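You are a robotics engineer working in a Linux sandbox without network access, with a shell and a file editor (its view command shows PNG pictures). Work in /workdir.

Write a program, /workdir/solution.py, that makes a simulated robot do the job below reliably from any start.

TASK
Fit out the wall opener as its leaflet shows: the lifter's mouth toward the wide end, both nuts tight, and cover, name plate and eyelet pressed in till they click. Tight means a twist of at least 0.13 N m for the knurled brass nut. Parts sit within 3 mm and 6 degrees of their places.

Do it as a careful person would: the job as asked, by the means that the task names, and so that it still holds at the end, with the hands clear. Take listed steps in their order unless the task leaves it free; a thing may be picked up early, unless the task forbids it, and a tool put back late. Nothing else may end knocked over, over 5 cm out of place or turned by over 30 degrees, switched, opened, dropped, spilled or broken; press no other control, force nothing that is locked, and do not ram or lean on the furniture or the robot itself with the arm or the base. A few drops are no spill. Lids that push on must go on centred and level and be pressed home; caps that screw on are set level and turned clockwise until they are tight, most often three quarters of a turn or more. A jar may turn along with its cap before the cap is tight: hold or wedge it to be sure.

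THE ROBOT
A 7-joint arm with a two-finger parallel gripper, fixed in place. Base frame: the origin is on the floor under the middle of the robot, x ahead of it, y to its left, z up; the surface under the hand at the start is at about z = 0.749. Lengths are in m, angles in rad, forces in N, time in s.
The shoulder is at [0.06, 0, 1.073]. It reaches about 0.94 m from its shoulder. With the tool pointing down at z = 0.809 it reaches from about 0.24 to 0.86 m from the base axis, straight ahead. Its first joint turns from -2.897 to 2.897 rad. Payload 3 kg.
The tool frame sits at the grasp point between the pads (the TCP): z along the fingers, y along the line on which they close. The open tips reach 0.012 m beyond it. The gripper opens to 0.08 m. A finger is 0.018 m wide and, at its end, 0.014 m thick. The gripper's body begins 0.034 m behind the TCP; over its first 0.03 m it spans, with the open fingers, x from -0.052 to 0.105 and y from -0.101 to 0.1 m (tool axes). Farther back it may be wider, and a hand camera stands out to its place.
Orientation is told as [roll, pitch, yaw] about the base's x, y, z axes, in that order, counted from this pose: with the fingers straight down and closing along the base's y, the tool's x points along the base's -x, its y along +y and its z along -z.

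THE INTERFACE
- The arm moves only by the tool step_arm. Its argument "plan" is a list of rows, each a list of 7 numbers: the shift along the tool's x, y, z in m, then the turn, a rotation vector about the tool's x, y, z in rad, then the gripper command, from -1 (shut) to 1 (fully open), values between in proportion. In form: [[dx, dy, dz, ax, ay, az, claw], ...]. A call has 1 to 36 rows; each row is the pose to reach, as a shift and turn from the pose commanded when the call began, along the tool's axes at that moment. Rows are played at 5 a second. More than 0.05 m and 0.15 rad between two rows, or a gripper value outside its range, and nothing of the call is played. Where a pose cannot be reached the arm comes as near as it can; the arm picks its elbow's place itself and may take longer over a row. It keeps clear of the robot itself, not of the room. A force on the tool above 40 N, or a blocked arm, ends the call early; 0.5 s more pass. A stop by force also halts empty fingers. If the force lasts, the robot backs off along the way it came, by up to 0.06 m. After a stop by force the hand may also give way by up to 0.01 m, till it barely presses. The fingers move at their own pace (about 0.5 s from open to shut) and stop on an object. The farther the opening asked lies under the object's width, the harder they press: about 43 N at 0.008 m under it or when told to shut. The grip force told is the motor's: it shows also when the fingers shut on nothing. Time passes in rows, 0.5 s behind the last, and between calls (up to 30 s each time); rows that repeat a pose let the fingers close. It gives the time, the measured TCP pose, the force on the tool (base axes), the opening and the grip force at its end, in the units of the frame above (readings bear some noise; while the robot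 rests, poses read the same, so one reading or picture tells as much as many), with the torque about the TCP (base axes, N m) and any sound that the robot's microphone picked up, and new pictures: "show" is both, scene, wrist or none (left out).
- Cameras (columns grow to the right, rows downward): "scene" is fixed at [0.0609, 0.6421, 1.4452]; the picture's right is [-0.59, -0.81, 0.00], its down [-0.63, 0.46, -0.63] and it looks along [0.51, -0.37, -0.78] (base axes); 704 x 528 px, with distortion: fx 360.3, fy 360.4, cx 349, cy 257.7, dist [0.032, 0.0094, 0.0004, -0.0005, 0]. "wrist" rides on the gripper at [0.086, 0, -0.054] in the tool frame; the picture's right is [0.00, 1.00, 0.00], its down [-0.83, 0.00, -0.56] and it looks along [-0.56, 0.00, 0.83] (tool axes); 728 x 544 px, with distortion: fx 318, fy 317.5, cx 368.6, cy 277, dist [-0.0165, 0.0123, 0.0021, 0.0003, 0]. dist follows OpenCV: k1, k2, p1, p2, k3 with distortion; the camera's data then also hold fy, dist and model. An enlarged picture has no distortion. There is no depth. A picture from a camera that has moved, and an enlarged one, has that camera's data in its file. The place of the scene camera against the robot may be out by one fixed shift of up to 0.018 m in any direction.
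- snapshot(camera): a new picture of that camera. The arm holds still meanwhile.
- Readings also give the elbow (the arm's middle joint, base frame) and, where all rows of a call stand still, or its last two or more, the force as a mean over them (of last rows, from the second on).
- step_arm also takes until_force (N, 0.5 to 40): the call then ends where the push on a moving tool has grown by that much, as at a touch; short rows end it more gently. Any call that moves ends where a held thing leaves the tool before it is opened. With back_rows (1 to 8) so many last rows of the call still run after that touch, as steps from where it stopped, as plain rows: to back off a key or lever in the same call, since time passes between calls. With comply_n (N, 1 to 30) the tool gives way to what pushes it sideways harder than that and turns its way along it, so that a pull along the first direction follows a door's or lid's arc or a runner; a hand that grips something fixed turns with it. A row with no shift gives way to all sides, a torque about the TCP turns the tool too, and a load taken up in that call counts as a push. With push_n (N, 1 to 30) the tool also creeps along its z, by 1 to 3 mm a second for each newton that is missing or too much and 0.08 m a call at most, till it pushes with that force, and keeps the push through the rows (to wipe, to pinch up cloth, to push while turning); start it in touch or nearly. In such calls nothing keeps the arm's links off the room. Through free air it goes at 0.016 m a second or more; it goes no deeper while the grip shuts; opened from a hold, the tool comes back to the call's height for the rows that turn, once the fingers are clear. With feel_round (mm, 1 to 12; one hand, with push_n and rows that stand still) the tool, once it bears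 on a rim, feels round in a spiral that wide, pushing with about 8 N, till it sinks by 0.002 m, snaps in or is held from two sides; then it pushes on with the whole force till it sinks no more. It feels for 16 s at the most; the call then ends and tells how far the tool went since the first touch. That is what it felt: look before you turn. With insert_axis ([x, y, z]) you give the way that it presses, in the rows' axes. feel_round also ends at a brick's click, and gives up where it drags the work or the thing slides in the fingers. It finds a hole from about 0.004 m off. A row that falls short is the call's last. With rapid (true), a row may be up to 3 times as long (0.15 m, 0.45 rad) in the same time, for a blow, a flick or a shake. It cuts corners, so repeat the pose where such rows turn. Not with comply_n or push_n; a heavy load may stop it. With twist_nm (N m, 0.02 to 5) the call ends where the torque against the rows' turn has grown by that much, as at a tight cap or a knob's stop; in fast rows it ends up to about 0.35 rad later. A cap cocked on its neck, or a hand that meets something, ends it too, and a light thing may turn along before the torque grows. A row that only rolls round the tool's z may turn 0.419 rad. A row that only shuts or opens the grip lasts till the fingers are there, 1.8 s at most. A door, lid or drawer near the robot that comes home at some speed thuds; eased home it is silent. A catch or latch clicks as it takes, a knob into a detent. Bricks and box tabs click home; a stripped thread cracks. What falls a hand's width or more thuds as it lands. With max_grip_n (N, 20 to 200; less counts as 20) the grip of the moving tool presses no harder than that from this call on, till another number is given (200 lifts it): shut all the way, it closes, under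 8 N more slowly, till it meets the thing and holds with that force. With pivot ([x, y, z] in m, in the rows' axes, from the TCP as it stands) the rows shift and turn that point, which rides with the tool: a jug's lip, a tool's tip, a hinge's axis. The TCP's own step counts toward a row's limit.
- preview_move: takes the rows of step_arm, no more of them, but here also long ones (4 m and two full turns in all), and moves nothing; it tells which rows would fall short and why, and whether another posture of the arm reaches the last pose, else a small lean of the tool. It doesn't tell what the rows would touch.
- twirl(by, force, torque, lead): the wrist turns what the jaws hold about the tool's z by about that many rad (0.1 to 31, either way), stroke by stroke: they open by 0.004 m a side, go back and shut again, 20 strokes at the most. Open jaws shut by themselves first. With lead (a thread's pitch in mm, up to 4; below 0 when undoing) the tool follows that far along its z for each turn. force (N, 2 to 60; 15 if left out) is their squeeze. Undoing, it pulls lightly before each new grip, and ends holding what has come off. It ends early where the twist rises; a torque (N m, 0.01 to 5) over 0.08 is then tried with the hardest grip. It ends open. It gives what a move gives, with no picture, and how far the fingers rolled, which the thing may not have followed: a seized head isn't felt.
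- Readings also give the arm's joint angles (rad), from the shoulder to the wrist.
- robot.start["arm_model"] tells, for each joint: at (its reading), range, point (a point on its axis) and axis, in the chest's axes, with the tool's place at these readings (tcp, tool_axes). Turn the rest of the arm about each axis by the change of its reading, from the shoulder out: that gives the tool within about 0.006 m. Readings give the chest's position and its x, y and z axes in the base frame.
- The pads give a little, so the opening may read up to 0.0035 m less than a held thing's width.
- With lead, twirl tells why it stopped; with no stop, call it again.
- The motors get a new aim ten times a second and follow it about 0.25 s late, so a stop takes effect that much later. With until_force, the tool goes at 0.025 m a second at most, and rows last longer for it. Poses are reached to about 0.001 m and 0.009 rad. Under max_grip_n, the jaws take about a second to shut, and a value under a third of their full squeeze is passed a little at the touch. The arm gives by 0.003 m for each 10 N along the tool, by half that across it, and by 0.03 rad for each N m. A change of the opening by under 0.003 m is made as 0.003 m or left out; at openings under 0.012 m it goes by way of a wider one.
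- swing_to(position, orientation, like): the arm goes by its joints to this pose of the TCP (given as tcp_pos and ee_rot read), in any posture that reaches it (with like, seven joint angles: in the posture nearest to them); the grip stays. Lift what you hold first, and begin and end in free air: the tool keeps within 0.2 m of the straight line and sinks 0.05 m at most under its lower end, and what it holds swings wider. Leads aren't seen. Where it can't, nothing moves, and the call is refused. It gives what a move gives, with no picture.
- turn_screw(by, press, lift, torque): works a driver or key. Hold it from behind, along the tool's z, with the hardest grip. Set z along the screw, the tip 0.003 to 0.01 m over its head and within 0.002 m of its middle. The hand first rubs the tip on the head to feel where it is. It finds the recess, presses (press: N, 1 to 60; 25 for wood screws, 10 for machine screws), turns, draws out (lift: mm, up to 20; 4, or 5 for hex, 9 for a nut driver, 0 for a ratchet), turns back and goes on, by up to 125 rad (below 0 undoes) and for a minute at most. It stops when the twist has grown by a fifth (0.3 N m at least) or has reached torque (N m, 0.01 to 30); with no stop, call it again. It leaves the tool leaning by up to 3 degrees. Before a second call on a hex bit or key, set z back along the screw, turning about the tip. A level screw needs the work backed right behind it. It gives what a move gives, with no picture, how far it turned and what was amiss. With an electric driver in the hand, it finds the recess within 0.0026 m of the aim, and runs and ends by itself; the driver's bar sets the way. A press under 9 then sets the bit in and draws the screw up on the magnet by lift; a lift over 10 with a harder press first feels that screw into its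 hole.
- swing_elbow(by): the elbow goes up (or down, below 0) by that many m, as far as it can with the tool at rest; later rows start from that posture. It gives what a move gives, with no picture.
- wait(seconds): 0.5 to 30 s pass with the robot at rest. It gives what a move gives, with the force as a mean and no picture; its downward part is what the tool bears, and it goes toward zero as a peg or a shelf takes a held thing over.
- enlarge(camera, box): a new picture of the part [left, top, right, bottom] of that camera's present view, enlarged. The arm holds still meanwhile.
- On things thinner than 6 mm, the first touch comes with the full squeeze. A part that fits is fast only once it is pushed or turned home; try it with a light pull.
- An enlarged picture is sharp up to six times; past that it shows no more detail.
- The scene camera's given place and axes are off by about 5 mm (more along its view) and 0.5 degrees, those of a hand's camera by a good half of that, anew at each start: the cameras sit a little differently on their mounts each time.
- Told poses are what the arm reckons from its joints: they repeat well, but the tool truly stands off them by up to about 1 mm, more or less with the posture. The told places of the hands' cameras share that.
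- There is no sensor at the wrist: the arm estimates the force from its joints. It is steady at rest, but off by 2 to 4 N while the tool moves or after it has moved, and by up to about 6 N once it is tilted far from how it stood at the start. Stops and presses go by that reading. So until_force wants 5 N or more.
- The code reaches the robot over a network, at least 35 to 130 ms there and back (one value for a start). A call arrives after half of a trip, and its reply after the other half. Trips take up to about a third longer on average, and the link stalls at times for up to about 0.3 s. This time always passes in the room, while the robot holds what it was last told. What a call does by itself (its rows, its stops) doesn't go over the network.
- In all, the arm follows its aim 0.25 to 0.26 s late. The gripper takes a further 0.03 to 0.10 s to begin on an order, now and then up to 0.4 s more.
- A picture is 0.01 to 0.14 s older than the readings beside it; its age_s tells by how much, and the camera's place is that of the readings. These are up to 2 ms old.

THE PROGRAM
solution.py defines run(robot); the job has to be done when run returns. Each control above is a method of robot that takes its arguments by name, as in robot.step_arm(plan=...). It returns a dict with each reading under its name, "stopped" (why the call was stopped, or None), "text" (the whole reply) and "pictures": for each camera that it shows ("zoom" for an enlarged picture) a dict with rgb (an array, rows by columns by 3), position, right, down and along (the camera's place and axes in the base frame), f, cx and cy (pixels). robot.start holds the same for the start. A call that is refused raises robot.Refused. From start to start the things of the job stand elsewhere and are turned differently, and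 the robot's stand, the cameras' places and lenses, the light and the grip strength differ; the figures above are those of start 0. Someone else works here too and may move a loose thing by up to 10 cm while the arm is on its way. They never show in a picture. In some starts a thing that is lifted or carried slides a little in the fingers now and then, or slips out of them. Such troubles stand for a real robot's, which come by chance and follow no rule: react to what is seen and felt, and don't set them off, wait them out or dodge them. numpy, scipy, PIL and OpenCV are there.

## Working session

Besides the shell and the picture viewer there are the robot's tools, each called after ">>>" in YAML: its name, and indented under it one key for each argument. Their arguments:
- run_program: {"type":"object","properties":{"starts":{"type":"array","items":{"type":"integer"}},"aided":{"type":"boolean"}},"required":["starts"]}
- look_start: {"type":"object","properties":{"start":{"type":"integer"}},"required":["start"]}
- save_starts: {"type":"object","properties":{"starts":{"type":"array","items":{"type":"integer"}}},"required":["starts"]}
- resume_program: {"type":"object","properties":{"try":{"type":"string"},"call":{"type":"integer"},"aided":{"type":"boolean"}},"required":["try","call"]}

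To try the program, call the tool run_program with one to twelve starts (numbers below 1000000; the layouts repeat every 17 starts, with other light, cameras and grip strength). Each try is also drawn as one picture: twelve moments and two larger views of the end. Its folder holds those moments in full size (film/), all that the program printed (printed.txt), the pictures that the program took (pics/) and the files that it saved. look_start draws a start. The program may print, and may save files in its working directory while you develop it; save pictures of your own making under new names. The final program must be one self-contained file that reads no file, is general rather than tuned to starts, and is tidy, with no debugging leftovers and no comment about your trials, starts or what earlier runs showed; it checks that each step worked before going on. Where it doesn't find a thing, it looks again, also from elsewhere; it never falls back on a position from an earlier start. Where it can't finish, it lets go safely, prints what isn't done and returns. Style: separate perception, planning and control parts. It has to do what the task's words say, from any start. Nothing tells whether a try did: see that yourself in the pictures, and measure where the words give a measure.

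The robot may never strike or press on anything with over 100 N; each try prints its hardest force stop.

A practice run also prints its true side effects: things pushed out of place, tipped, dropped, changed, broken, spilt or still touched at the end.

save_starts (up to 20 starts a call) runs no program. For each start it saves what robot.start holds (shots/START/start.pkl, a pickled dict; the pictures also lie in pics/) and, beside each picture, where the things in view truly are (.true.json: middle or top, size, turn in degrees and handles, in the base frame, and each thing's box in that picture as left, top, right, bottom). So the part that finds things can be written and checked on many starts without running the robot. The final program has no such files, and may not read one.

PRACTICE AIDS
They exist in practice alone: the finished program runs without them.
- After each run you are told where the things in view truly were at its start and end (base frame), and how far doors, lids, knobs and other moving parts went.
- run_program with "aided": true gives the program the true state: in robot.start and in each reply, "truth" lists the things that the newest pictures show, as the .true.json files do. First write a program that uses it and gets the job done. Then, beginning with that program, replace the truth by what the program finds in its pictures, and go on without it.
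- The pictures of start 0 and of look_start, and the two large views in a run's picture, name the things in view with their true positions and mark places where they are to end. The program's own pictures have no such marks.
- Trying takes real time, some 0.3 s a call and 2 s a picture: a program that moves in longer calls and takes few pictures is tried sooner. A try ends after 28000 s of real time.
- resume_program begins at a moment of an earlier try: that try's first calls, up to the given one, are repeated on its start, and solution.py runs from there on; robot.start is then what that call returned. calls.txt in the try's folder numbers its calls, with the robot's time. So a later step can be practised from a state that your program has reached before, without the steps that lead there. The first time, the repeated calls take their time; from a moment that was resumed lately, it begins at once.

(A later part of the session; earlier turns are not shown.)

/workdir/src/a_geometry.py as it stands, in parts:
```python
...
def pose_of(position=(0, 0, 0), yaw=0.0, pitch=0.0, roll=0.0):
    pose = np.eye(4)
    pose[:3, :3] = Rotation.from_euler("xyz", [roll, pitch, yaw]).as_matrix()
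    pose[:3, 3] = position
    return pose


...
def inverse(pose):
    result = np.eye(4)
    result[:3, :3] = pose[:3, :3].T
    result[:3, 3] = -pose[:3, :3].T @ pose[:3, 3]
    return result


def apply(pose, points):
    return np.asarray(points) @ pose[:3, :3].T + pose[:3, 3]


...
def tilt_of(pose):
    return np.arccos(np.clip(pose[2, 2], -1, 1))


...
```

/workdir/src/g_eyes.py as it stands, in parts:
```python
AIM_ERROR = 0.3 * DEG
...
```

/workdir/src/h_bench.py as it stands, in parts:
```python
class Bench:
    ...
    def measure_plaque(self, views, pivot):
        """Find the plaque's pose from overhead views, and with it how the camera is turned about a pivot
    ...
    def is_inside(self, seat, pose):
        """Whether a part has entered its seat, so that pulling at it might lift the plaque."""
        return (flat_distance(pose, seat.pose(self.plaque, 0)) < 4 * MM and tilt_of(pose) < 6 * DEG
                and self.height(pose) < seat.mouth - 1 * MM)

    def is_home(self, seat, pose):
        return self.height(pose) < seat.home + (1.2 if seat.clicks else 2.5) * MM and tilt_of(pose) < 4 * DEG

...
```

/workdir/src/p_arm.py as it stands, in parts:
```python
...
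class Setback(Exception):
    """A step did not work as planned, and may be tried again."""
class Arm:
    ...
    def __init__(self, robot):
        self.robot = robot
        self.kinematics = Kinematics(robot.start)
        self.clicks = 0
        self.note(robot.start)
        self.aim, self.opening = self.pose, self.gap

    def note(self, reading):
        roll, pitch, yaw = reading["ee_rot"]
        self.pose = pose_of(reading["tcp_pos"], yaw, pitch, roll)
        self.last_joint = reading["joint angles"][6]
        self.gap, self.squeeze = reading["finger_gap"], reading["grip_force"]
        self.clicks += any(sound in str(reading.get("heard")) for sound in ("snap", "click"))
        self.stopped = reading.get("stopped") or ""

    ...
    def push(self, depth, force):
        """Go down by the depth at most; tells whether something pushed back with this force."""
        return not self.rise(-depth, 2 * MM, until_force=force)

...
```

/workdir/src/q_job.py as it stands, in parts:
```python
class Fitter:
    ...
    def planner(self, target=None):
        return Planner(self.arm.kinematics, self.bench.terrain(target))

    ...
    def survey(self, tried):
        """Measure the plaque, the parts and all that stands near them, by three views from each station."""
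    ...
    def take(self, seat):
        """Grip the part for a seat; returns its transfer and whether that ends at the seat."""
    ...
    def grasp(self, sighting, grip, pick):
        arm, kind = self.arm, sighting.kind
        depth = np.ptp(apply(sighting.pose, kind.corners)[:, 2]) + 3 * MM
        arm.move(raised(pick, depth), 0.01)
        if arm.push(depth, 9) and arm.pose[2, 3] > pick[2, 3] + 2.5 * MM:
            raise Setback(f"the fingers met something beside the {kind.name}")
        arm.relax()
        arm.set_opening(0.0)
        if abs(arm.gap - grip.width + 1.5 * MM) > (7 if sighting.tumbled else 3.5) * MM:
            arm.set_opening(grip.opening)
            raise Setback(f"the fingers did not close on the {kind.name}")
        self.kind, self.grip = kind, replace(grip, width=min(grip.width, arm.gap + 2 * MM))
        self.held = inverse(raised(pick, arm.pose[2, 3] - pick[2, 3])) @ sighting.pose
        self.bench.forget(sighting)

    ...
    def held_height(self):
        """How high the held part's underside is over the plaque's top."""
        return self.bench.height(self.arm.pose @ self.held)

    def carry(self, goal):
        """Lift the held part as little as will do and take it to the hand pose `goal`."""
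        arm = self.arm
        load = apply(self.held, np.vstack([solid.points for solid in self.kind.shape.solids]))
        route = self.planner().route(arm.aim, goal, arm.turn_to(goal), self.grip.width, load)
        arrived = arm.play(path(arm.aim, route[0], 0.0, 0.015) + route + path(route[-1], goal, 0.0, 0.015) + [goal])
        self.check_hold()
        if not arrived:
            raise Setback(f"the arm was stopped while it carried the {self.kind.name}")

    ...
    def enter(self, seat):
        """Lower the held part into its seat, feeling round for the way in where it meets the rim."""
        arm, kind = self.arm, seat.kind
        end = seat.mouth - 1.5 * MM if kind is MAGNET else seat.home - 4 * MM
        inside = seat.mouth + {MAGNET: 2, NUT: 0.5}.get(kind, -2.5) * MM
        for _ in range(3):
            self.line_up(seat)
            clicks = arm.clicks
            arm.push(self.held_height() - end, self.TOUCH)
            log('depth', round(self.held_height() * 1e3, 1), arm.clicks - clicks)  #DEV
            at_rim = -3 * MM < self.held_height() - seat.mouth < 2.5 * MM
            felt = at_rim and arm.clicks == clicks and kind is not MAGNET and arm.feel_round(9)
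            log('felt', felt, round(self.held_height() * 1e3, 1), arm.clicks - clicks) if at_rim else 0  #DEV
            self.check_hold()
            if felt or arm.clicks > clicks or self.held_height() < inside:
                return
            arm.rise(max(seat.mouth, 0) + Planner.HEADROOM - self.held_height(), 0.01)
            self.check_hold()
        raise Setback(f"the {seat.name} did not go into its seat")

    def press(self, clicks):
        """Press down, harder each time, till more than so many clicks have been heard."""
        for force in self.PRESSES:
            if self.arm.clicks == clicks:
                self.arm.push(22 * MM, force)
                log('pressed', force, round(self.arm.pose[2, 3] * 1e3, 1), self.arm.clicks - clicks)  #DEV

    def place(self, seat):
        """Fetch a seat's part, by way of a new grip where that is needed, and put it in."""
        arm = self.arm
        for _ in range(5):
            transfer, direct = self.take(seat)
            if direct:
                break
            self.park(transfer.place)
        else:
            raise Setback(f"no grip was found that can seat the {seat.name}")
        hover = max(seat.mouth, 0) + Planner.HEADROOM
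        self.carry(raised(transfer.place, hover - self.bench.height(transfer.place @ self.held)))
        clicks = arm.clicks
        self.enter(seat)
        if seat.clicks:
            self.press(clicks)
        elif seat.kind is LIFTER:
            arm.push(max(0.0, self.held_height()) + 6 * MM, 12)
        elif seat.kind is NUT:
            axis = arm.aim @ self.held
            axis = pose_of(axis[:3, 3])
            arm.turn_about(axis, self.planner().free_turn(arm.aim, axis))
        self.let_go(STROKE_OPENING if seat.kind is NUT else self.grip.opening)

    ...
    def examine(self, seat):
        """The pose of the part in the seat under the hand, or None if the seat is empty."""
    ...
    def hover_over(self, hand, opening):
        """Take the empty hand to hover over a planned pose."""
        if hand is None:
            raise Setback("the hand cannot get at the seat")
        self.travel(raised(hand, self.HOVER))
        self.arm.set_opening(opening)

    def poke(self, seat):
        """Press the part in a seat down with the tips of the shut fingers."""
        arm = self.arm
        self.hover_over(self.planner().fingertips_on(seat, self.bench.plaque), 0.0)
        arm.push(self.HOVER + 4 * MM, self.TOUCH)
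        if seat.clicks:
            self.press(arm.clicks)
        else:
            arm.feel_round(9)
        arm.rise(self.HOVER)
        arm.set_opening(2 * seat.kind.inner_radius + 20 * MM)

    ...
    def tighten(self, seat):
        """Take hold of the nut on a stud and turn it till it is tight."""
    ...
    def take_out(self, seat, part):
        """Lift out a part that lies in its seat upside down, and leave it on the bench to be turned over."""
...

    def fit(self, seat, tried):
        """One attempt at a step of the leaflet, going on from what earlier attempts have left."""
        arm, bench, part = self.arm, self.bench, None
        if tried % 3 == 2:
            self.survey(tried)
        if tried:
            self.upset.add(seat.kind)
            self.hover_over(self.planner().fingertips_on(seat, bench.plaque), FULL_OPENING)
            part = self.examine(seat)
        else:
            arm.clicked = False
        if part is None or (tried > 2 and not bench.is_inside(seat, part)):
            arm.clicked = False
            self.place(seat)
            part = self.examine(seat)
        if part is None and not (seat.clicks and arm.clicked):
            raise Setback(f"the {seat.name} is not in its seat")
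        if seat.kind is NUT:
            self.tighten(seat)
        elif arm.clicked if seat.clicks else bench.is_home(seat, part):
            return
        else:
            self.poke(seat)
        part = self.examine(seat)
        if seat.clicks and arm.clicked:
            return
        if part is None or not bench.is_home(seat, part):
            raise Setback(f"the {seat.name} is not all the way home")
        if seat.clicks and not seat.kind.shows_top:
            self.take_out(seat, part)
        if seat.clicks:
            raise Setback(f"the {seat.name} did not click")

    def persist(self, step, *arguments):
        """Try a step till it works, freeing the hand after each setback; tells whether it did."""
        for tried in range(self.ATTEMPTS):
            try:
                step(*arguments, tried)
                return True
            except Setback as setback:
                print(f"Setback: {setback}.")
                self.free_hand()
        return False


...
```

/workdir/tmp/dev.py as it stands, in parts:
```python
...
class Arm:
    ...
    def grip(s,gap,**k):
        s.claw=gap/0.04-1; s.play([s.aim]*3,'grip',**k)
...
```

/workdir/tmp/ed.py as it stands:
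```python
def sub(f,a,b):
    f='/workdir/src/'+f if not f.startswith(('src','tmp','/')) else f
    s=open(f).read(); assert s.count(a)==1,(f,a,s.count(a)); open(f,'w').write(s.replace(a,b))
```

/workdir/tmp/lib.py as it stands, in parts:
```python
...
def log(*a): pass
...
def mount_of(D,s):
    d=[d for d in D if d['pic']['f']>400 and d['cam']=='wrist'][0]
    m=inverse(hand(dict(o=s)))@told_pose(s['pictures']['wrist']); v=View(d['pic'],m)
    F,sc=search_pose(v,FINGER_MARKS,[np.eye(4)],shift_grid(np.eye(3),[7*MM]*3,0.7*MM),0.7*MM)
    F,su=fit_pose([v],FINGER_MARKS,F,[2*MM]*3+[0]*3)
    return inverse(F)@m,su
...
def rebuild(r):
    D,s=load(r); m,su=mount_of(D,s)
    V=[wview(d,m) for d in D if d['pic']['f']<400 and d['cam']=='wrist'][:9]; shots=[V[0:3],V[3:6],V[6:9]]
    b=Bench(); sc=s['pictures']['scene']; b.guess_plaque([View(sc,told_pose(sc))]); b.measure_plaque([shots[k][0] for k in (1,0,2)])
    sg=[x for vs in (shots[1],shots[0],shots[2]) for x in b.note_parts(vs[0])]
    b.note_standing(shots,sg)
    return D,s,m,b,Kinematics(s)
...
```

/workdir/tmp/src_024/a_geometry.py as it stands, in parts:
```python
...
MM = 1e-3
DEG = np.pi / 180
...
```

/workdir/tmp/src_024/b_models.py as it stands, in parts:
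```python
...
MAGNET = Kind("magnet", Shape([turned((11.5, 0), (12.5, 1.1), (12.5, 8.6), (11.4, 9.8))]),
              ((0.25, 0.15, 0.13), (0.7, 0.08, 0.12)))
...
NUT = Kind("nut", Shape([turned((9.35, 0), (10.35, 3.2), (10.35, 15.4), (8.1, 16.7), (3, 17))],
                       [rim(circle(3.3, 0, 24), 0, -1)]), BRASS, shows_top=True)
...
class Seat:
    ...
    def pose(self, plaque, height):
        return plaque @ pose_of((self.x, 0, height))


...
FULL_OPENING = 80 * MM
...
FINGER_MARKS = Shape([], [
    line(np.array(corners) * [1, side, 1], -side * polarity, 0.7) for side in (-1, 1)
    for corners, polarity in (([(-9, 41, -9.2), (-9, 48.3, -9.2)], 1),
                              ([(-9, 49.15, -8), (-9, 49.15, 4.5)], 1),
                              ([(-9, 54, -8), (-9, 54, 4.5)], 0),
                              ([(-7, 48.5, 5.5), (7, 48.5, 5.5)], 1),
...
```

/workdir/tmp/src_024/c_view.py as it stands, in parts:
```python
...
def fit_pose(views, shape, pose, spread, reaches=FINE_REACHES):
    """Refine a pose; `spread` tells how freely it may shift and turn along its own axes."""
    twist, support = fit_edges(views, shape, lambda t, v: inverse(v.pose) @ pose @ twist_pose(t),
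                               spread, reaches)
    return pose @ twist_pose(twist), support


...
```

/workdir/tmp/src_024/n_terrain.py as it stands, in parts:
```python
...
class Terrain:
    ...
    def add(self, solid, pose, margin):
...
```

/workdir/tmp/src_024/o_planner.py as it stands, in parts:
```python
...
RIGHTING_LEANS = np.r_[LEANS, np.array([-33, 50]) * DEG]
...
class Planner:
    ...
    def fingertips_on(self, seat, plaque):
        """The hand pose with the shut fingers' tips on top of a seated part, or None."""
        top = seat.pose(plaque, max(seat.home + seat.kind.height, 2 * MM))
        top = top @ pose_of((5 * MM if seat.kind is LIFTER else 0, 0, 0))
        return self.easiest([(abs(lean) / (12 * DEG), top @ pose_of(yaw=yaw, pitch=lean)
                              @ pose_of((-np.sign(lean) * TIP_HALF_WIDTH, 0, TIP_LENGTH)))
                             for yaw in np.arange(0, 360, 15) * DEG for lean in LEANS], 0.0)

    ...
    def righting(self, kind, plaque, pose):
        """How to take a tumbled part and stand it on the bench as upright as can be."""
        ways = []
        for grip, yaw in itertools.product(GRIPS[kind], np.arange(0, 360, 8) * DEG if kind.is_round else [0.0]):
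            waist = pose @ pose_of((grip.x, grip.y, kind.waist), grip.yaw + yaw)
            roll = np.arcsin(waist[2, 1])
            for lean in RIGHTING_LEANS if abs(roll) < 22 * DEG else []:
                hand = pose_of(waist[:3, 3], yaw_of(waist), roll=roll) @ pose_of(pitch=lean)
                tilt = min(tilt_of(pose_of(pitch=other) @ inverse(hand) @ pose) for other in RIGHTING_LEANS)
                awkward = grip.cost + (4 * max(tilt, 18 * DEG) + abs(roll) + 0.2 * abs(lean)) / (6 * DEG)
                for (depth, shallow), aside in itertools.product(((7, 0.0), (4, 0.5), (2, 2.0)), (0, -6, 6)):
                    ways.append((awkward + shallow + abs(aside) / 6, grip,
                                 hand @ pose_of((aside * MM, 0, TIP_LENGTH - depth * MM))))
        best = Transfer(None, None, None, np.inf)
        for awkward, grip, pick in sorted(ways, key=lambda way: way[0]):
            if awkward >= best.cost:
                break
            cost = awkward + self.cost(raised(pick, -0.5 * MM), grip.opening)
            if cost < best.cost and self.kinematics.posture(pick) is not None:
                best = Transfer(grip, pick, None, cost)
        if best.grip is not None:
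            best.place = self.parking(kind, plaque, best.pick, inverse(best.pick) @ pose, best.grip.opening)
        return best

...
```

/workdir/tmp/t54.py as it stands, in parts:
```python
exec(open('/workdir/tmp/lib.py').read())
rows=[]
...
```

```bash
cd /workdir && grep -oh "'heard': '[^']*'" runs/*/log.txt | sort | uniq -c; python - <<'EOF'
exec(open('tmp/ed.py').read())
s=open('src/q_job.py').read()
a=s.index('    def fit(self, seat, tried):'); b=s.index('    def persist(')
s=s[:a]+'''    def fit(self, seat, tried):
        """One attempt at a step of the leaflet, going on from what earlier attempts have left."""
        arm, bench, part = self.arm, self.bench, None
        if tried % 3 == 2:
            self.survey(tried)
        if tried:
            self.upset.add(seat.kind)
            self.hover_over(self.planner().fingertips_on(seat, bench.plaque), FULL_OPENING)
            part = self.examine(seat)
        if part is None or (tried > 2 and not bench.is_inside(seat, part)):
            self.place(seat)
            part = self.examine(seat)
        if seat.clicks and arm.clicked:
            return
        if part is None:
            raise Setback(f"the {seat.name} is not in its seat")
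        if seat.kind is NUT:
            self.tighten(seat)
        elif seat.clicks or not bench.is_home(seat, part):
            self.poke(seat)
        else:
            return
        part = self.examine(seat)
        if seat.clicks and arm.clicked:
            return
        if part is None or not bench.is_home(seat, part):
            raise Setback(f"the {seat.name} is not all the way home")
        if seat.clicks:
            if tried and not seat.kind.shows_top:
                self.take_out(seat, part)
            raise Setback(f"the {seat.name} did not click")

'''+s[b:]
open('src/q_job.py','w').write(s)
sub('h_bench.py','(1.2 if seat.clicks else 2.5) * MM','2.5 * MM')
sub('p_arm.py','self.clicks = 0','self.clicked = False')
sub('p_arm.py','self.clicks += any(','self.clicked |= any(')
sub('q_job.py','''            clicks = arm.clicks
            arm.push(self.held''','''            arm.push(self.held''')
sub('q_job.py',"log('depth', round(self.held_height() * 1e3, 1), arm.clicks - clicks)","log('depth', round(self.held_height() * 1e3, 1), int(arm.clicked))")
sub('q_job.py',"1), arm.clicks - clicks) if at_rim","1), int(arm.clicked)) if at_rim")
sub('q_job.py',"arm.clicks == clicks and kind is not MAGNET","not arm.clicked and kind is not MAGNET")
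sub('q_job.py',"felt or arm.clicks > clicks or","felt or arm.clicked or")
sub('q_job.py','''    def press(self, clicks):
        """Press down, harder each time, till more than so many clicks have been heard."""
        for force in self.PRESSES:
            if self.arm.clicks == clicks:''','''    def press(self):
        """Press down, harder each time, till a click has been heard."""
        for force in self.PRESSES:
            if not self.arm.clicked:''')
sub('q_job.py',"self.arm.clicks - clicks)","int(self.arm.clicked))")
sub('q_job.py','''        clicks = arm.clicks
        self.enter(seat)
        if seat.clicks:
            self.press(clicks)''','''        self.enter(seat)
        if seat.clicks:
            self.press()''')
sub('q_job.py','''        arm = self.arm
        for _ in range(5):
            transfer, direct = self.take(seat)''','''        arm = self.arm
        arm.clicked = False
        for _ in range(5):
            transfer, direct = self.take(seat)''')
sub('q_job.py','self.press(arm.clicks)','self.press()')
sub('o_planner.py','''                tilt = min(tilt_of(pose_of(pitch=other) @ inverse(hand) @ pose) for other in RIGHTING_LEANS)
                awkward = grip.cost + (4 * max(tilt, 18 * DEG) + abs(roll) + 0.2 * abs(lean)) / (6 * DEG)
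''','''                after = min((pose_of(pitch=other) @ inverse(hand) @ pose for other in RIGHTING_LEANS), key=tilt_of)
                awkward = (grip.cost + np.ptp(apply(after, kind.corners)[:, 2]) / (15 * MM)
                           + (4 * max(tilt_of(after), 18 * DEG) + abs(roll) + 0.2 * abs(lean)) / (6 * DEG))
''')
sub('/workdir/tmp/lib.py','F,su=fit_pose([v],FINGER_MARKS,F,[2*MM]*3+[0]*3)','F,su=fit_pose([v],FINGER_MARKS,F,[2*MM]*3+[AIM_ERROR]*3)')
sub('/workdir/tmp/lib.py','b.measure_plaque([shots[k][0] for k in (1,0,2)])','''c=b.measure_plaque(V,inverse(m)[:3,3]); m=m@c
    for v in V: v.pose=v.pose@c''')
EOF
cat tmp/vandal.py; ./build.sh
```

```text
     63 'heard': 'snap'

_line_up=Fitter.line_up; _dropped=set()
def _drop_first(self,seat):
    if seat.name in _dropped or seat.kind in (MAGNET,COVER,PLATE) and not SOFT: return _line_up(self,seat)
    _dropped.add(seat.name)
    rng=np.random.default_rng(int(abs(SPY.start['tcp_pos'][0])*1e4)+len(_dropped)); P=self.planner()
    edge=PLAQUE_OUTLINE[PLAQUE_OUTLINE[:,1]<0]*MM
    for _ in range(300):
        x=min(0.11,seat.x+rng.uniform(-0.03,0.03)); y=rng.choice([-0.091,np.interp(x,edge[:,0],edge[:,1])])+rng.uniform(-.005,.005)
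        part=pose_of(apply(self.bench.plaque,(x,y,self.held_height())),yaw_of(self.arm.pose@self.held)+rng.uniform(-.3,.3))
        goal=part@inverse(self.held)
        if seat.kind in (EYELET,NUT): goal=raised(goal@pose_of(pitch=rng.choice([0,30,40])*DEG),0.012)
        if P.allows(goal,self.grip.opening) and P.spare(goal,self.grip.opening)>0.006 and P.terrain.spare(apply(goal@self.held,self.kind.corners))>0.004: break
    self.carry(goal); log('PRINT drop',seat.name,round(x,3),round(y,3))
    self.arm.set_opening(min(0.08,self.grip.opening+0.01)); self.arm.rise(0.03); self.arm.set_opening(0.0); self.check_hold()
SOFT=True
Fitter.line_up=_drop_first
```

>>> run_program:
  starts: [22,44,13,48,43,52,55,58,59,62,66,67]
  aided: true

```text
start 22: the program ran to its end; ended at 930 s after 399 calls; force stops 0; side effects: none; picture: runs/025_start22/film.png
truly, at the start (base frame, m): pot magnet middle [0.306, 0.406, 0.745], turned -86.0 degrees; hooded iron lifter middle [0.304, 0.52, 0.752], turned -65.0 degrees; walnut magnet cover middle [0.31, 0.348, 0.748], turned 126.0 degrees; green name plate middle [0.352, 0.626, 0.747], turned -55.0 degrees; brass hanging eyelet middle [0.388, 0.465, 0.748], turned 23.0 degrees; knurled brass nut middle [0.367, 0.412, 0.748], turned 69.0 degrees; knurled brass nut middle [0.395, 0.369, 0.748], turned -157.0 degrees; caddy end panel middle [0.385, 0.255, 0.808], turned 0.0 degrees; caddy cross divider middle [0.363, 0.21, 0.779], turned 0.0 degrees
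truly, at the end (base frame, m): hooded iron lifter middle [0.529, 0.546, 0.781], turned -90.0 degrees; walnut magnet cover middle [0.529, 0.458, 0.772], turned 114.0 degrees; green name plate middle [0.529, 0.402, 0.771], turned -90.0 degrees; brass hanging eyelet middle [0.529, 0.627, 0.769], turned 10.0 degrees; knurled brass nut middle [0.529, 0.582, 0.783], turned 60.0 degrees; knurled brass nut middle [0.529, 0.51, 0.783], turned 50.0 degrees; opener plaque middle [0.529, 0.51, 0.766], turned -90.0 degrees; caddy end panel middle [0.385, 0.255, 0.808], turned 0.0 degrees; caddy cross divider middle [0.565, 0.255, 0.779], turned 0.0 degrees; leaflet middle [0.789, 0.514, 0.873], turned -89.0 degrees; caddy end panel middle [0.543, 0.21, 0.808], turned 0.0 degrees; caddy cross divider middle [0.363, 0.21, 0.779], turned 0.0 degrees; pine slat middle [0.45, 0.165, 0.758], turned -90.0 degrees
Setback: the magnet is no longer where it was.
The wall opener is fitted out.

start 44: the program ran to its end; ended at 923 s after 371 calls; force stops 0; side effects: none; picture: runs/025_start44/film.png
truly, at the start (base frame, m): pot magnet middle [0.348, 0.312, 0.745], turned 39.0 degrees; hooded iron lifter middle [0.439, 0.695, 0.752], turned -135.0 degrees; walnut magnet cover middle [0.415, 0.384, 0.748], turned 62.0 degrees; green name plate middle [0.392, 0.581, 0.747], turned -111.0 degrees; brass hanging eyelet middle [0.386, 0.478, 0.748], turned 18.0 degrees; knurled brass nut middle [0.448, 0.517, 0.748], turned 109.0 degrees; knurled brass nut middle [0.454, 0.313, 0.748], turned 131.0 degrees; caddy end panel middle [0.435, 0.255, 0.808], turned 0.0 degrees; caddy cross divider middle [0.413, 0.21, 0.779], turned 0.0 degrees; caddy end panel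 middle [0.593, 0.21, 0.808], turned 0.0 degrees; pine slat middle [0.5, 0.166, 0.758], turned -90.0 degrees; pine slat middle [0.5, 0.128, 0.758], turned -90.0 degrees; caddy cross divider middle [0.615, 0.255, 0.779], turned 0.0 degrees; pine slat middle [0.5, 0.091, 0.758], turned -90.0 degrees; walnut slat middle [0.5, 0.053, 0.758], turned -90.0 degrees; walnut slat middle [0.5, 0.016, 0.758], turned -90.0 degrees
truly, at the end (base frame, m): hooded iron lifter middle [0.579, 0.547, 0.781], turned -91.0 degrees; walnut magnet cover middle [0.579, 0.459, 0.772], turned 56.0 degrees; green name plate middle [0.579, 0.403, 0.771], turned -89.0 degrees; brass hanging eyelet middle [0.58, 0.628, 0.769], turned -42.0 degrees; knurled brass nut middle [0.579, 0.583, 0.783], turned 78.0 degrees; knurled brass nut middle [0.579, 0.511, 0.783], turned -46.0 degrees; opener plaque middle [0.579, 0.511, 0.766], turned -90.0 degrees; caddy end panel middle [0.435, 0.255, 0.808], turned 0.0 degrees; caddy cross divider middle [0.615, 0.255, 0.779], turned 0.0 degrees; caddy end panel middle [0.593, 0.21, 0.808], turned 0.0 degrees; leaflet middle [0.851, 0.511, 0.873], turned -88.0 degrees; caddy cross divider middle [0.413, 0.21, 0.779], turned 0.0 degrees; pine slat middle [0.5, 0.166, 0.758], turned -90.0 degrees
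truly, parts that move: brown carton right bottom flap turns from 90 (shut) to 0 (open) degrees: -0 at the start, -0 to -0 on the way, -0 at the end; brown carton right wall turns from 90 (shut) to 0 (open) degrees: 2 at the start, 2 to 2 on the way, 2 at the end; brown carton right top flap turns from 90 (shut) to 0 (open) degrees: -0 at the start, -0 to -0 on the way, -0 at the end
The wall opener is fitted out.

start 13: the program ran to its end; ended at 1041 s after 407 calls; force stops 0; side effects: none; picture: runs/025_start13/film.png
truly, at the start (base frame, m): pot magnet middle [0.412, 0.443, 0.745], turned 53.0 degrees; hooded iron lifter middle [0.513, 0.713, 0.752], turned -2.0 degrees; walnut magnet cover middle [0.365, 0.359, 0.748], turned -34.0 degrees; green name plate middle [0.389, 0.517, 0.747], turned 32.0 degrees; brass hanging eyelet middle [0.457, 0.586, 0.748], turned 90.0 degrees; knurled brass nut middle [0.374, 0.581, 0.748], turned 118.0 degrees; knurled brass nut middle [0.328, 0.519, 0.748], turned -2.0 degrees; caddy end panel middle [0.435, 0.255, 0.808], turned 0.0 degrees; caddy cross divider middle [0.413, 0.21, 0.779], turned 0.0 degrees; opener plaque middle [0.58, 0.51, 0.766], turned -90.0 degrees
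truly, at the end (base frame, m): hooded iron lifter middle [0.579, 0.547, 0.781], turned -90.0 degrees; walnut magnet cover middle [0.579, 0.459, 0.772], turned -39.0 degrees; green name plate middle [0.579, 0.403, 0.771], turned -90.0 degrees; brass hanging eyelet middle [0.579, 0.628, 0.769], turned 159.0 degrees; knurled brass nut middle [0.579, 0.511, 0.783], turned 88.0 degrees; knurled brass nut middle [0.579, 0.583, 0.783], turned -21.0 degrees; opener plaque middle [0.579, 0.511, 0.766], turned -90.0 degrees; caddy end panel middle [0.435, 0.255, 0.808], turned 0.0 degrees; caddy cross divider middle [0.615, 0.255, 0.779], turned 0.0 degrees; caddy end panel middle [0.593, 0.21, 0.808], turned 0.0 degrees; leaflet middle [0.851, 0.509, 0.873], turned -90.0 degrees; caddy cross divider middle [0.413, 0.21, 0.779], turned 0.0 degrees; pine slat middle [0.5, 0.166, 0.758], turned -90.0 degrees
truly, parts that move: brown carton right wall turns from 90 (shut) to 0 (open) degrees: 2 at the start, 2 to 2 on the way, 2 at the end; brown carton right top flap turns from 90 (shut) to 0 (open) degrees: -0 at the start, -0 to -0 on the way, -0 at the end; brown carton right bottom flap turns from 90 (shut) to 0 (open) degrees: -0 at the start, -0 to -0 on the way, -0 at the end
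Setback: the arm was stopped while it carried the lifter.
The wall opener is fitted out.

start 48: the program ran to its end; ended at 961 s after 380 calls; force stops 0; side effects: none; picture: runs/025_start48/film.png
truly, at the start (base frame, m): pot magnet middle [0.342, 0.405, 0.745], turned -112.0 degrees; hooded iron lifter middle [0.303, 0.56, 0.752], turned 71.0 degrees; walnut magnet cover middle [0.435, 0.254, 0.748], turned -135.0 degrees; green name plate middle [0.393, 0.469, 0.747], turned -128.0 degrees; brass hanging eyelet middle [0.303, 0.274, 0.748], turned -158.0 degrees; knurled brass nut middle [0.379, 0.573, 0.748], turned -80.0 degrees; knurled brass nut middle [0.327, 0.334, 0.748], turned 45.0 degrees; caddy end panel middle [0.385, 0.205, 0.808], turned 0.0 degrees; caddy cross divider middle [0.363, 0.16, 0.779], turned 0.0 degrees; caddy end panel middle [0.543, 0.16, 0.808], turned 0.0 degrees; pine slat middle [0.45, 0.116, 0.758], turned -90.0 degrees; pine slat middle [0.45, 0.078, 0.758], turned -90.0 degrees; pine slat middle [0.45, 0.041, 0.758], turned -90.0 degrees; walnut slat middle [0.45, 0.003, 0.758], turned -90.0 degrees; caddy cross divider middle [0.565, 0.205, 0.779], turned 0.0 degrees; walnut slat middle [0.45, -0.034, 0.758], turned -90.0 degrees
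truly, at the end (base frame, m): hooded iron lifter middle [0.53, 0.497, 0.781], turned -91.0 degrees; walnut magnet cover middle [0.529, 0.409, 0.772], turned -69.0 degrees; green name plate middle [0.529, 0.353, 0.771], turned -90.0 degrees; brass hanging eyelet middle [0.53, 0.578, 0.769], turned -156.0 degrees; knurled brass nut middle [0.53, 0.533, 0.783], turned -116.0 degrees; knurled brass nut middle [0.529, 0.461, 0.783], turned 12.0 degrees; opener plaque middle [0.529, 0.461, 0.766], turned -90.0 degrees; caddy end panel middle [0.385, 0.205, 0.808], turned 0.0 degrees; caddy cross divider middle [0.565, 0.205, 0.779], turned 0.0 degrees; leaflet middle [0.795, 0.471, 0.873], turned -90.0 degrees; caddy end panel middle [0.543, 0.16, 0.808], turned 0.0 degrees; caddy cross divider middle [0.363, 0.16, 0.779], turned 0.0 degrees; pine slat middle [0.45, 0.116, 0.758], turned -90.0 degrees
The wall opener is fitted out.

start 43: the program ran to its end; ended at 1052 s after 433 calls; force stops 0; side effects: none; picture: runs/025_start43/film.png
truly, at the start (base frame, m): pot magnet middle [0.351, 0.639, 0.745], turned -161.0 degrees; hooded iron lifter middle [0.346, 0.515, 0.752], turned -36.0 degrees; walnut magnet cover middle [0.381, 0.31, 0.748], turned -95.0 degrees; green name plate middle [0.313, 0.349, 0.747], turned -47.0 degrees; brass hanging eyelet middle [0.277, 0.599, 0.748], turned -155.0 degrees; knurled brass nut middle [0.377, 0.399, 0.748], turned 104.0 degrees; knurled brass nut middle [0.324, 0.257, 0.748], turned -147.0 degrees; caddy end panel middle [0.385, 0.205, 0.808], turned 0.0 degrees; caddy cross divider middle [0.363, 0.16, 0.779], turned 0.0 degrees; opener plaque middle [0.53, 0.46, 0.766], turned -90.0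 degrees; caddy end panel middle [0.543, 0.16, 0.808], turned 0.0 degrees; caddy cross divider middle [0.565, 0.205, 0.779], turned 0.0 degrees; pine slat middle [0.45, 0.116, 0.758], turned -90.0 degrees; pine slat middle [0.45, 0.078, 0.758], turned -90.0 degrees; pine slat middle [0.45, 0.041, 0.758], turned -90.0 degrees; walnut slat middle [0.45, 0.003, 0.758], turned -90.0 degrees
truly, at the end (base frame, m): hooded iron lifter middle [0.529, 0.496, 0.781], turned -91.0 degrees; walnut magnet cover middle [0.529, 0.408, 0.772], turned -101.0 degrees; green name plate middle [0.529, 0.352, 0.771], turned -90.0 degrees; brass hanging eyelet middle [0.529, 0.577, 0.769], turned 177.0 degrees; knurled brass nut middle [0.529, 0.532, 0.783], turned -30.0 degrees; knurled brass nut middle [0.529, 0.46, 0.783], turned -154.0 degrees; opener plaque middle [0.529, 0.46, 0.766], turned -90.0 degrees; caddy end panel middle [0.385, 0.205, 0.808], turned 0.0 degrees; caddy cross divider middle [0.565, 0.205, 0.779], turned 0.0 degrees; leaflet middle [0.782, 0.465, 0.873], turned -87.0 degrees; caddy end panel middle [0.543, 0.16, 0.808], turned 0.0 degrees; caddy cross divider middle [0.363, 0.16, 0.779], turned 0.0 degrees; pine slat middle [0.45, 0.116, 0.758], turned -90.0 degrees
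truly, parts that move: brown carton right bottom flap turns from 90 (shut) to 0 (open) degrees: -0 at the start, -0 to -0 on the way, -0 at the end; brown carton right wall turns from 90 (shut) to 0 (open) degrees: 2 at the start, 2 to 2 on the way, 2 at the end; brown carton back bottom flap turns from 90 (shut) to 0 (open) degrees: 0 at the start, 0 to 0 on the way, 0 at the end
Setback: the nut slipped out of the fingers.
The wall opener is fitted out.

start 52: the program ran to its end; ended at 1052 s after 445 calls; force stops 0; side effects: none; picture: runs/025_start52/film.png
truly, at the start (base frame, m): pot magnet middle [0.563, 0.623, 0.745], turned -34.0 degrees; hooded iron lifter middle [0.364, 0.464, 0.752], turned 94.0 degrees; walnut magnet cover middle [0.303, 0.205, 0.748], turned -74.0 degrees; green name plate middle [0.313, 0.357, 0.747], turned -136.0 degrees; brass hanging eyelet middle [0.375, 0.341, 0.748], turned -110.0 degrees; knurled brass nut middle [0.288, 0.267, 0.748], turned 139.0 degrees; knurled brass nut middle [0.383, 0.215, 0.748], turned 27.0 degrees; blue fixings pack middle [0.335, 0.73, 0.755], turned -95.0 degrees; caddy end panel middle [0.385, 0.155, 0.808], turned 0.0 degrees
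truly, at the end (base frame, m): hooded iron lifter middle [0.529, 0.446, 0.781], turned -91.0 degrees; walnut magnet cover middle [0.529, 0.358, 0.772], turned -141.0 degrees; green name plate middle [0.529, 0.302, 0.771], turned -90.0 degrees; brass hanging eyelet middle [0.529, 0.527, 0.769], turned -110.0 degrees; knurled brass nut middle [0.529, 0.482, 0.783], turned 127.0 degrees; knurled brass nut middle [0.529, 0.41, 0.783], turned -178.0 degrees; opener plaque middle [0.529, 0.41, 0.766], turned -90.0 degrees; caddy end panel middle [0.385, 0.155, 0.808], turned 0.0 degrees; caddy cross divider middle [0.565, 0.155, 0.779], turned 0.0 degrees; caddy end panel middle [0.543, 0.11, 0.808], turned 0.0 degrees; leaflet middle [0.802, 0.411, 0.873], turned -91.0 degrees; caddy cross divider middle [0.363, 0.11, 0.779], turned 0.0 degrees; pine slat middle [0.45, 0.065, 0.758], turned -90.0 degrees
truly, parts that move: brown carton right top flap turns from 90 (shut) to 0 (open) degrees: -0 at the start, -0 to -0 on the way, -0 at the end; brown carton right wall turns from 90 (shut) to 0 (open) degrees: 2 at the start, 2 to 2 on the way, 2 at the end
Setback: the magnet slipped out of the fingers.
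Setback: the nut is no longer where it was.
The wall opener is fitted out.

start 55: the program did not end by itself; ended at 319 s after 164 calls; force stops 0; side effects: none; picture: runs/025_start55/film.png
truly, at the start (base frame, m): pot magnet middle [0.553, 0.342, 0.745], turned 153.0 degrees; hooded iron lifter middle [0.366, 0.555, 0.752], turned -90.0 degrees; walnut magnet cover middle [0.546, 0.42, 0.748], turned -163.0 degrees; green name plate middle [0.44, 0.4, 0.747], turned -135.0 degrees; brass hanging eyelet middle [0.441, 0.67, 0.748], turned -147.0 degrees; knurled brass nut middle [0.46, 0.483, 0.748], turned 150.0 degrees; knurled brass nut middle [0.629, 0.349, 0.748], turned 80.0 degrees; caddy end panel middle [0.693, 0.276, 0.808], turned 45.0 degrees; caddy cross divider middle [0.709, 0.228, 0.779], turned 45.0 degrees; opener plaque middle [0.615, 0.559, 0.766], turned -45.0 degrees
truly, at the end (base frame, m): hooded iron lifter middle [0.366, 0.555, 0.752], turned -90.0 degrees; walnut magnet cover middle [0.652, 0.522, 0.772], turned 176.0 degrees; green name plate middle [0.692, 0.483, 0.771], turned -45.0 degrees; brass hanging eyelet middle [0.408, 0.625, 0.748], turned -151.0 degrees; knurled brass nut middle [0.46, 0.483, 0.748], turned 150.0 degrees; knurled brass nut middle [0.629, 0.349, 0.748], turned 80.0 degrees; blue fixings pack middle [0.251, 0.647, 0.755], turned -50.0 degrees; cherry pocket opener middle [0.29, 0.75, 0.749], turned -42.0 degrees; shipping label middle [0.364, 0.845, 0.815], turned -45.0 degrees; label feeder middle [0.383, 0.863, 0.777], turned -45.0 degrees; round balm tin middle [0.191, 0.707, 0.754], turned -45.0 degrees; opener plaque middle [0.615, 0.559, 0.766], turned -45.0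 degrees; brown carton right wall middle [0.163, 0.884, 0.744], turned to 2.0 degrees (shut 90.0, open 0.0); brown carton right bottom flap middle [0.106, 0.827, 0.744], turned to -0.0 degrees (shut 90.0, open 0.0); brown carton right top flap middle [0.219, 0.94, 0.744], turned to -0.0 degrees (shut 90.0, open 0.0); leaflet middle [0.805, 0.749, 0.873], turned -45.0 degrees
truly, parts that move: brown carton right wall turns from 90 (shut) to 0 (open) degrees: 2 at the start, 2 to 2 on the way, 2 at the end; brown carton right bottom flap turns from 90 (shut) to 0 (open) degrees: -0 at the start, -0 to -0 on the way, -0 at the end; brown carton back bottom flap turns from 90 (shut) to 0 (open) degrees: 0 at the start, 0 to 0 on the way, 0 at the end; brown carton back wall turns from 90 (shut) to 0 (open) degrees: 178 at the start, 178 to 178 on the way, 178 at the end; brown carton right top flap turns from 90 (shut) to 0 (open) degrees: -0 at the start, -0 to -0 on the way, -0 at the end
Setback: the plaque is not in sight.
Setback: the eyelet is no longer where it was.

start 58: the program did not end by itself; ended at 1084 s after 495 calls; force stops 0; side effects: none; picture: runs/025_start58/film.png
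truly, at the start (base frame, m): pot magnet middle [0.369, 0.729, 0.745], turned 66.0 degrees; hooded iron lifter middle [0.362, 0.643, 0.752], turned -163.0 degrees; walnut magnet cover middle [0.429, 0.405, 0.748], turned -172.0 degrees; green name plate middle [0.356, 0.546, 0.747], turned -93.0 degrees; brass hanging eyelet middle [0.461, 0.582, 0.748], turned -86.0 degrees; knurled brass nut middle [0.382, 0.476, 0.748], turned -164.0 degrees; knurled brass nut middle [0.353, 0.386, 0.748], turned 119.0 degrees; caddy end panel middle [0.435, 0.305, 0.808], turned 0.0 degrees; caddy cross divider middle [0.413, 0.26, 0.779], turned 0.0 degrees
truly, at the end (base frame, m): pot magnet middle [0.37, 0.729, 0.745], turned 73.0 degrees; hooded iron lifter middle [0.362, 0.643, 0.752], turned -163.0 degrees; walnut magnet cover middle [0.429, 0.405, 0.748], turned -172.0 degrees; green name plate middle [0.356, 0.546, 0.747], turned -93.0 degrees; brass hanging eyelet middle [0.461, 0.582, 0.748], turned -86.0 degrees; knurled brass nut middle [0.382, 0.476, 0.748], turned -164.0 degrees; knurled brass nut middle [0.353, 0.386, 0.748], turned 119.0 degrees; opener plaque middle [0.58, 0.56, 0.766], turned -90.0 degrees; caddy end panel middle [0.435, 0.305, 0.808], turned 0.0 degrees; caddy cross divider middle [0.615, 0.305, 0.779], turned 0.0 degrees; caddy end panel middle [0.593, 0.26, 0.808], turned 0.0 degrees; caddy cross divider middle [0.413, 0.26, 0.779], turned 0.0 degrees; leaflet middle [0.841, 0.56, 0.873], turned -91.0 degrees; pine slat middle [0.5, 0.216, 0.758], turned -90.0 degrees; pine slat middle [0.5, 0.178, 0.758], turned -90.0 degrees; pine slat middle [0.5, 0.141, 0.758], turned -90.0 degrees
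truly, parts that move: brown carton right bottom flap turns from 90 (shut) to 0 (open) degrees: -0 at the start, -0 to -0 on the way, -0 at the end; brown carton right wall turns from 90 (shut) to 0 (open) degrees: 2 at the start, 2 to 2 on the way, 2 at the end; brown carton back bottom flap turns from 90 (shut) to 0 (open) degrees: 0 at the start, 0 to 0 on the way, 0 at the end
Setback: the magnet slipped out of the fingers.
Setback: no magnet is in sight.
Setback: no magnet is in sight.
Setback: no magnet is in sight.
Setback: no magnet is in sight.
Setback: no magnet is in sight.
Setback: no magnet is in sight.
Setback: no magnet is in sight.

start 59: the program ran to its end; ended at 1237 s after 483 calls; force stops 0; side effects: none; picture: runs/025_start59/film.png
truly, at the start (base frame, m): pot magnet middle [0.459, 0.448, 0.745], turned -115.0 degrees; hooded iron lifter middle [0.465, 0.545, 0.752], turned -92.0 degrees; walnut magnet cover middle [0.408, 0.389, 0.748], turned -162.0 degrees; green name plate middle [0.496, 0.381, 0.747], turned -145.0 degrees; brass hanging eyelet middle [0.433, 0.681, 0.748], turned 23.0 degrees; knurled brass nut middle [0.478, 0.725, 0.748], turned -24.0 degrees; knurled brass nut middle [0.387, 0.462, 0.748], turned 47.0 degrees; pine slat middle [0.55, 0.028, 0.758], turned -90.0 degrees; walnut slat middle [0.55, 0.066, 0.758], turned -90.0 degrees; walnut slat middle [0.55, 0.103, 0.758], turned -90.0 degrees; pine slat middle [0.55, 0.141, 0.758], turned -90.0 degrees; pine slat middle [0.55, 0.178, 0.758], turned -90.0 degrees; caddy cross divider middle [0.463, 0.26, 0.779], turned 0.0 degrees; caddy end panel middle [0.485, 0.305, 0.808], turned 0.0 degrees; pine slat middle [0.55, 0.216, 0.758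], turned -90.0 degrees; caddy end panel middle [0.643, 0.26, 0.808], turned 0.0 degrees
truly, at the end (base frame, m): hooded iron lifter middle [0.63, 0.597, 0.781], turned -91.0 degrees; walnut magnet cover middle [0.629, 0.509, 0.772], turned -168.0 degrees; green name plate middle [0.629, 0.453, 0.771], turned -90.0 degrees; brass hanging eyelet middle [0.631, 0.678, 0.769], turned 55.0 degrees; knurled brass nut middle [0.63, 0.561, 0.783], turned 10.0 degrees; knurled brass nut middle [0.63, 0.633, 0.783], turned 145.0 degrees; opener plaque middle [0.63, 0.561, 0.766], turned -90.0 degrees; caddy end panel middle [0.485, 0.305, 0.808], turned 0.0 degrees; leaflet middle [0.881, 0.562, 0.873], turned -92.0 degrees; caddy cross divider middle [0.665, 0.305, 0.779], turned 0.0 degrees; caddy end panel middle [0.643, 0.26, 0.808], turned 0.0 degrees; caddy cross divider middle [0.463, 0.26, 0.779], turned 0.0 degrees; pine slat middle [0.55, 0.216, 0.758], turned -90.0 degrees
truly, parts that move: brown carton right bottom flap turns from 90 (shut) to 0 (open) degrees: -0 at the start, -0 to -0 on the way, -0 at the end; brown carton right wall turns from 90 (shut) to 0 (open) degrees: 2 at the start, 2 to 2 on the way, 2 at the end; brown carton right top flap turns from 90 (shut) to 0 (open) degrees: -0 at the start, -0 to -0 on the way, -0 at the end
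Setback: the lifter slipped out of the fingers.
The wall opener is fitted out.

start 62: the program ran to its end; ended at 903 s after 371 calls; force stops 0; side effects: none; picture: runs/025_start62/film.png
truly, at the start (base frame, m): pot magnet middle [0.49, 0.28, 0.745], turned 3.0 degrees; hooded iron lifter middle [0.436, 0.626, 0.752], turned -175.0 degrees; walnut magnet cover middle [0.398, 0.357, 0.748], turned 51.0 degrees; green name plate middle [0.458, 0.441, 0.747], turned 135.0 degrees; brass hanging eyelet middle [0.573, 0.658, 0.748], turned -22.0 degrees; knurled brass nut middle [0.46, 0.355, 0.748], turned -169.0 degrees; knurled brass nut middle [0.475, 0.569, 0.748], turned 157.0 degrees; walnut slat middle [0.55, 0.003, 0.758], turned -90.0 degrees; walnut slat middle [0.55, -0.034, 0.758], turned -90.0 degrees; pine slat middle [0.55, 0.041, 0.758], turned -90.0 degrees; pine slat middle [0.55, -0.072, 0.758], turned -90.0 degrees; pine slat middle [0.55, 0.078, 0.758], turned -90.0 degrees; caddy end panel middle [0.643, 0.16, 0.808], turned 0.0 degrees; pine slat middle [0.55, 0.116, 0.758], turned -90.0 degrees; walnut grip middle [0.707, 0.015, 0.765], turned -2.0 degrees; caddy cross divider middle [0.463, 0.16, 0.779], turned 0.0 degrees
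truly, at the end (base frame, m): hooded iron lifter middle [0.629, 0.496, 0.781], turned -91.0 degrees; walnut magnet cover middle [0.629, 0.408, 0.772], turned 39.0 degrees; green name plate middle [0.629, 0.352, 0.771], turned -90.0 degrees; brass hanging eyelet middle [0.629, 0.577, 0.769], turned -28.0 degrees; knurled brass nut middle [0.629, 0.46, 0.783], turned -173.0 degrees; knurled brass nut middle [0.629, 0.532, 0.783], turned 144.0 degrees; opener plaque middle [0.629, 0.46, 0.766], turned -90.0 degrees; caddy end panel middle [0.485, 0.205, 0.808], turned 0.0 degrees; caddy cross divider middle [0.665, 0.205, 0.779], turned 0.0 degrees; caddy end panel middle [0.643, 0.16, 0.808], turned 0.0 degrees; leaflet middle [0.899, 0.46, 0.873], turned -90.0 degrees; caddy cross divider middle [0.463, 0.16, 0.779], turned 0.0 degrees; pine slat middle [0.55, 0.116, 0.758], turned -90.0 degrees
truly, parts that move: brown carton right wall turns from 90 (shut) to 0 (open) degrees: 2 at the start, 2 to 2 on the way, 2 at the end; brown carton right top flap turns from 90 (shut) to 0 (open) degrees: -0 at the start, -0 to -0 on the way, -0 at the end; brown carton right bottom flap turns from 90 (shut) to 0 (open) degrees: -0 at the start, -0 to -0 on the way, -0 at the end; brown carton back bottom flap turns from 90 (shut) to 0 (open) degrees: 0 at the start, 0 to 0 on the way, 0 at the end
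The wall opener is fitted out.

start 66: the program ran to its end; ended at 1313 s after 565 calls; force stops 0; side effects: none; picture: runs/025_start66/film.png
truly, at the start (base frame, m): pot magnet middle [0.196, 0.675, 0.745], turned 7.0 degrees; hooded iron lifter middle [0.209, 0.452, 0.752], turned 137.0 degrees; walnut magnet cover middle [0.546, 0.496, 0.748], turned -96.0 degrees; green name plate middle [0.397, 0.465, 0.747], turned -12.0 degrees; brass hanging eyelet middle [0.295, 0.533, 0.748], turned 48.0 degrees; knurled brass nut middle [0.448, 0.493, 0.748], turned -21.0 degrees; knurled brass nut middle [0.343, 0.459, 0.748], turned -55.0 degrees; opener plaque middle [0.39, 0.68, 0.766], turned 0.0 degrees; caddy end panel middle [0.645, 0.535, 0.808], turned 90.0 degrees; blue fixings pack middle [0.07, 0.485, 0.755], turned -5.0 degrees
truly, at the end (base frame, m): hooded iron lifter middle [0.354, 0.679, 0.781], turned 0.0 degrees; walnut magnet cover middle [0.442, 0.679, 0.772], turned -78.0 degrees; green name plate middle [0.498, 0.679, 0.771], turned 0.0 degrees; brass hanging eyelet middle [0.273, 0.679, 0.769], turned 54.0 degrees; knurled brass nut middle [0.318, 0.679, 0.783], turned 7.0 degrees; knurled brass nut middle [0.39, 0.679, 0.783], turned -172.0 degrees; opener plaque middle [0.39, 0.679, 0.766], turned 0.0 degrees; caddy end panel middle [0.645, 0.535, 0.808], turned 90.0 degrees; caddy cross divider middle [0.645, 0.715, 0.779], turned 90.0 degrees; leaflet middle [0.387, 0.967, 0.873], turned 4.0 degrees; caddy end panel middle [0.69, 0.693, 0.808], turned 90.0 degrees; caddy cross divider middle [0.69, 0.513, 0.779], turned 90.0 degrees; shipping label middle [0.01, 0.705, 0.815], turned 0.0 degrees
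truly, parts that move: brown carton right wall turns from 90 (shut) to 0 (open) degrees: 2 at the start, 2 to 2 on the way, 2 at the end; brown carton right bottom flap turns from 90 (shut) to 0 (open) degrees: -0 at the start, -0 to -0 on the way, -0 at the end; brown carton right top flap turns from 90 (shut) to 0 (open) degrees: -0 at the start, -0 to -0 on the way, -0 at the end; brown carton back top flap turns from 90 (shut) to 0 (open) degrees: 0 at the start, 0 to 0 on the way, 0 at the end; brown carton back wall turns from 90 (shut) to 0 (open) degrees: 178 at the start, 178 to 178 on the way, 178 at the end; brown carton back bottom flap turns from 90 (shut) to 0 (open) degrees: 0 at the start, 0 to 0 on the way, 0 at the end
Setback: the magnet slipped out of the fingers.
Setback: the magnet is no longer where it was.
Setback: the nut slipped out of the fingers.
Setback: the nut slipped out of the fingers.
The wall opener is fitted out.

start 67: the program ran to its end; ended at 1460 s after 612 calls; force stops 1, the hardest at 40 N; side effects: none; picture: runs/025_start67/film.png
truly, at the start (base frame, m): pot magnet middle [0.453, 0.586, 0.745], turned 89.0 degrees; hooded iron lifter middle [0.372, 0.642, 0.752], turned 127.0 degrees; walnut magnet cover middle [0.347, 0.391, 0.748], turned 22.0 degrees; green name plate middle [0.401, 0.522, 0.747], turned 143.0 degrees; brass hanging eyelet middle [0.452, 0.693, 0.748], turned 76.0 degrees; knurled brass nut middle [0.52, 0.701, 0.748], turned 50.0 degrees; knurled brass nut middle [0.433, 0.359, 0.748], turned -25.0 degrees; caddy end panel middle [0.435, 0.255, 0.808], turned 0.0 degrees; caddy cross divider middle [0.413, 0.21, 0.779], turned 0.0 degrees; pine slat middle [0.5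, 0.128, 0.758], turned -90.0 degrees; pine slat middle [0.5, 0.09, 0.758], turned -90.0 degrees; caddy end panel middle [0.593, 0.21, 0.808], turned 0.0 degrees; pine slat middle [0.5, 0.165, 0.758], turned -90.0 degrees; walnut slat middle [0.5, 0.053, 0.758], turned -90.0 degrees; walnut slat middle [0.5, 0.015, 0.758], turned -90.0 degrees; pine slat middle [0.5, -0.022, 0.758], turned -90.0 degrees
truly, at the end (base frame, m): hooded iron lifter middle [0.579, 0.546, 0.781], turned -91.0 degrees; walnut magnet cover middle [0.579, 0.458, 0.772], turned 10.0 degrees; green name plate middle [0.579, 0.402, 0.771], turned -90.0 degrees; brass hanging eyelet middle [0.58, 0.627, 0.769], turned 31.0 degrees; knurled brass nut middle [0.579, 0.51, 0.783], turned 23.0 degrees; knurled brass nut middle [0.58, 0.582, 0.783], turned -51.0 degrees; opener plaque middle [0.579, 0.51, 0.766], turned -90.0 degrees; caddy end panel middle [0.435, 0.255, 0.808], turned 0.0 degrees; caddy cross divider middle [0.615, 0.255, 0.779], turned 0.0 degrees; leaflet middle [0.834, 0.514, 0.873], turned -94.0 degrees; caddy end panel middle [0.593, 0.21, 0.808], turned 0.0 degrees; caddy cross divider middle [0.413, 0.21, 0.779], turned 0.0 degrees; pine slat middle [0.5, 0.165, 0.758], turned -90.0 degrees
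truly, parts that move: brown carton right wall turns from 90 (shut) to 0 (open) degrees: 2 at the start, 2 to 2 on the way, 2 at the end; brown carton right bottom flap turns from 90 (shut) to 0 (open) degrees: -0 at the start, -0 to -0 on the way, -0 at the end; brown carton right top flap turns from 90 (shut) to 0 (open) degrees: -0 at the start, -0 to -0 on the way, -0 at the end
Setback: the magnet slipped out of the fingers.
Setback: the nut is no longer where it was.
Setback: the second nut did not come tight.
Setback: the second nut did not come tight.
The wall opener is fitted out.
```

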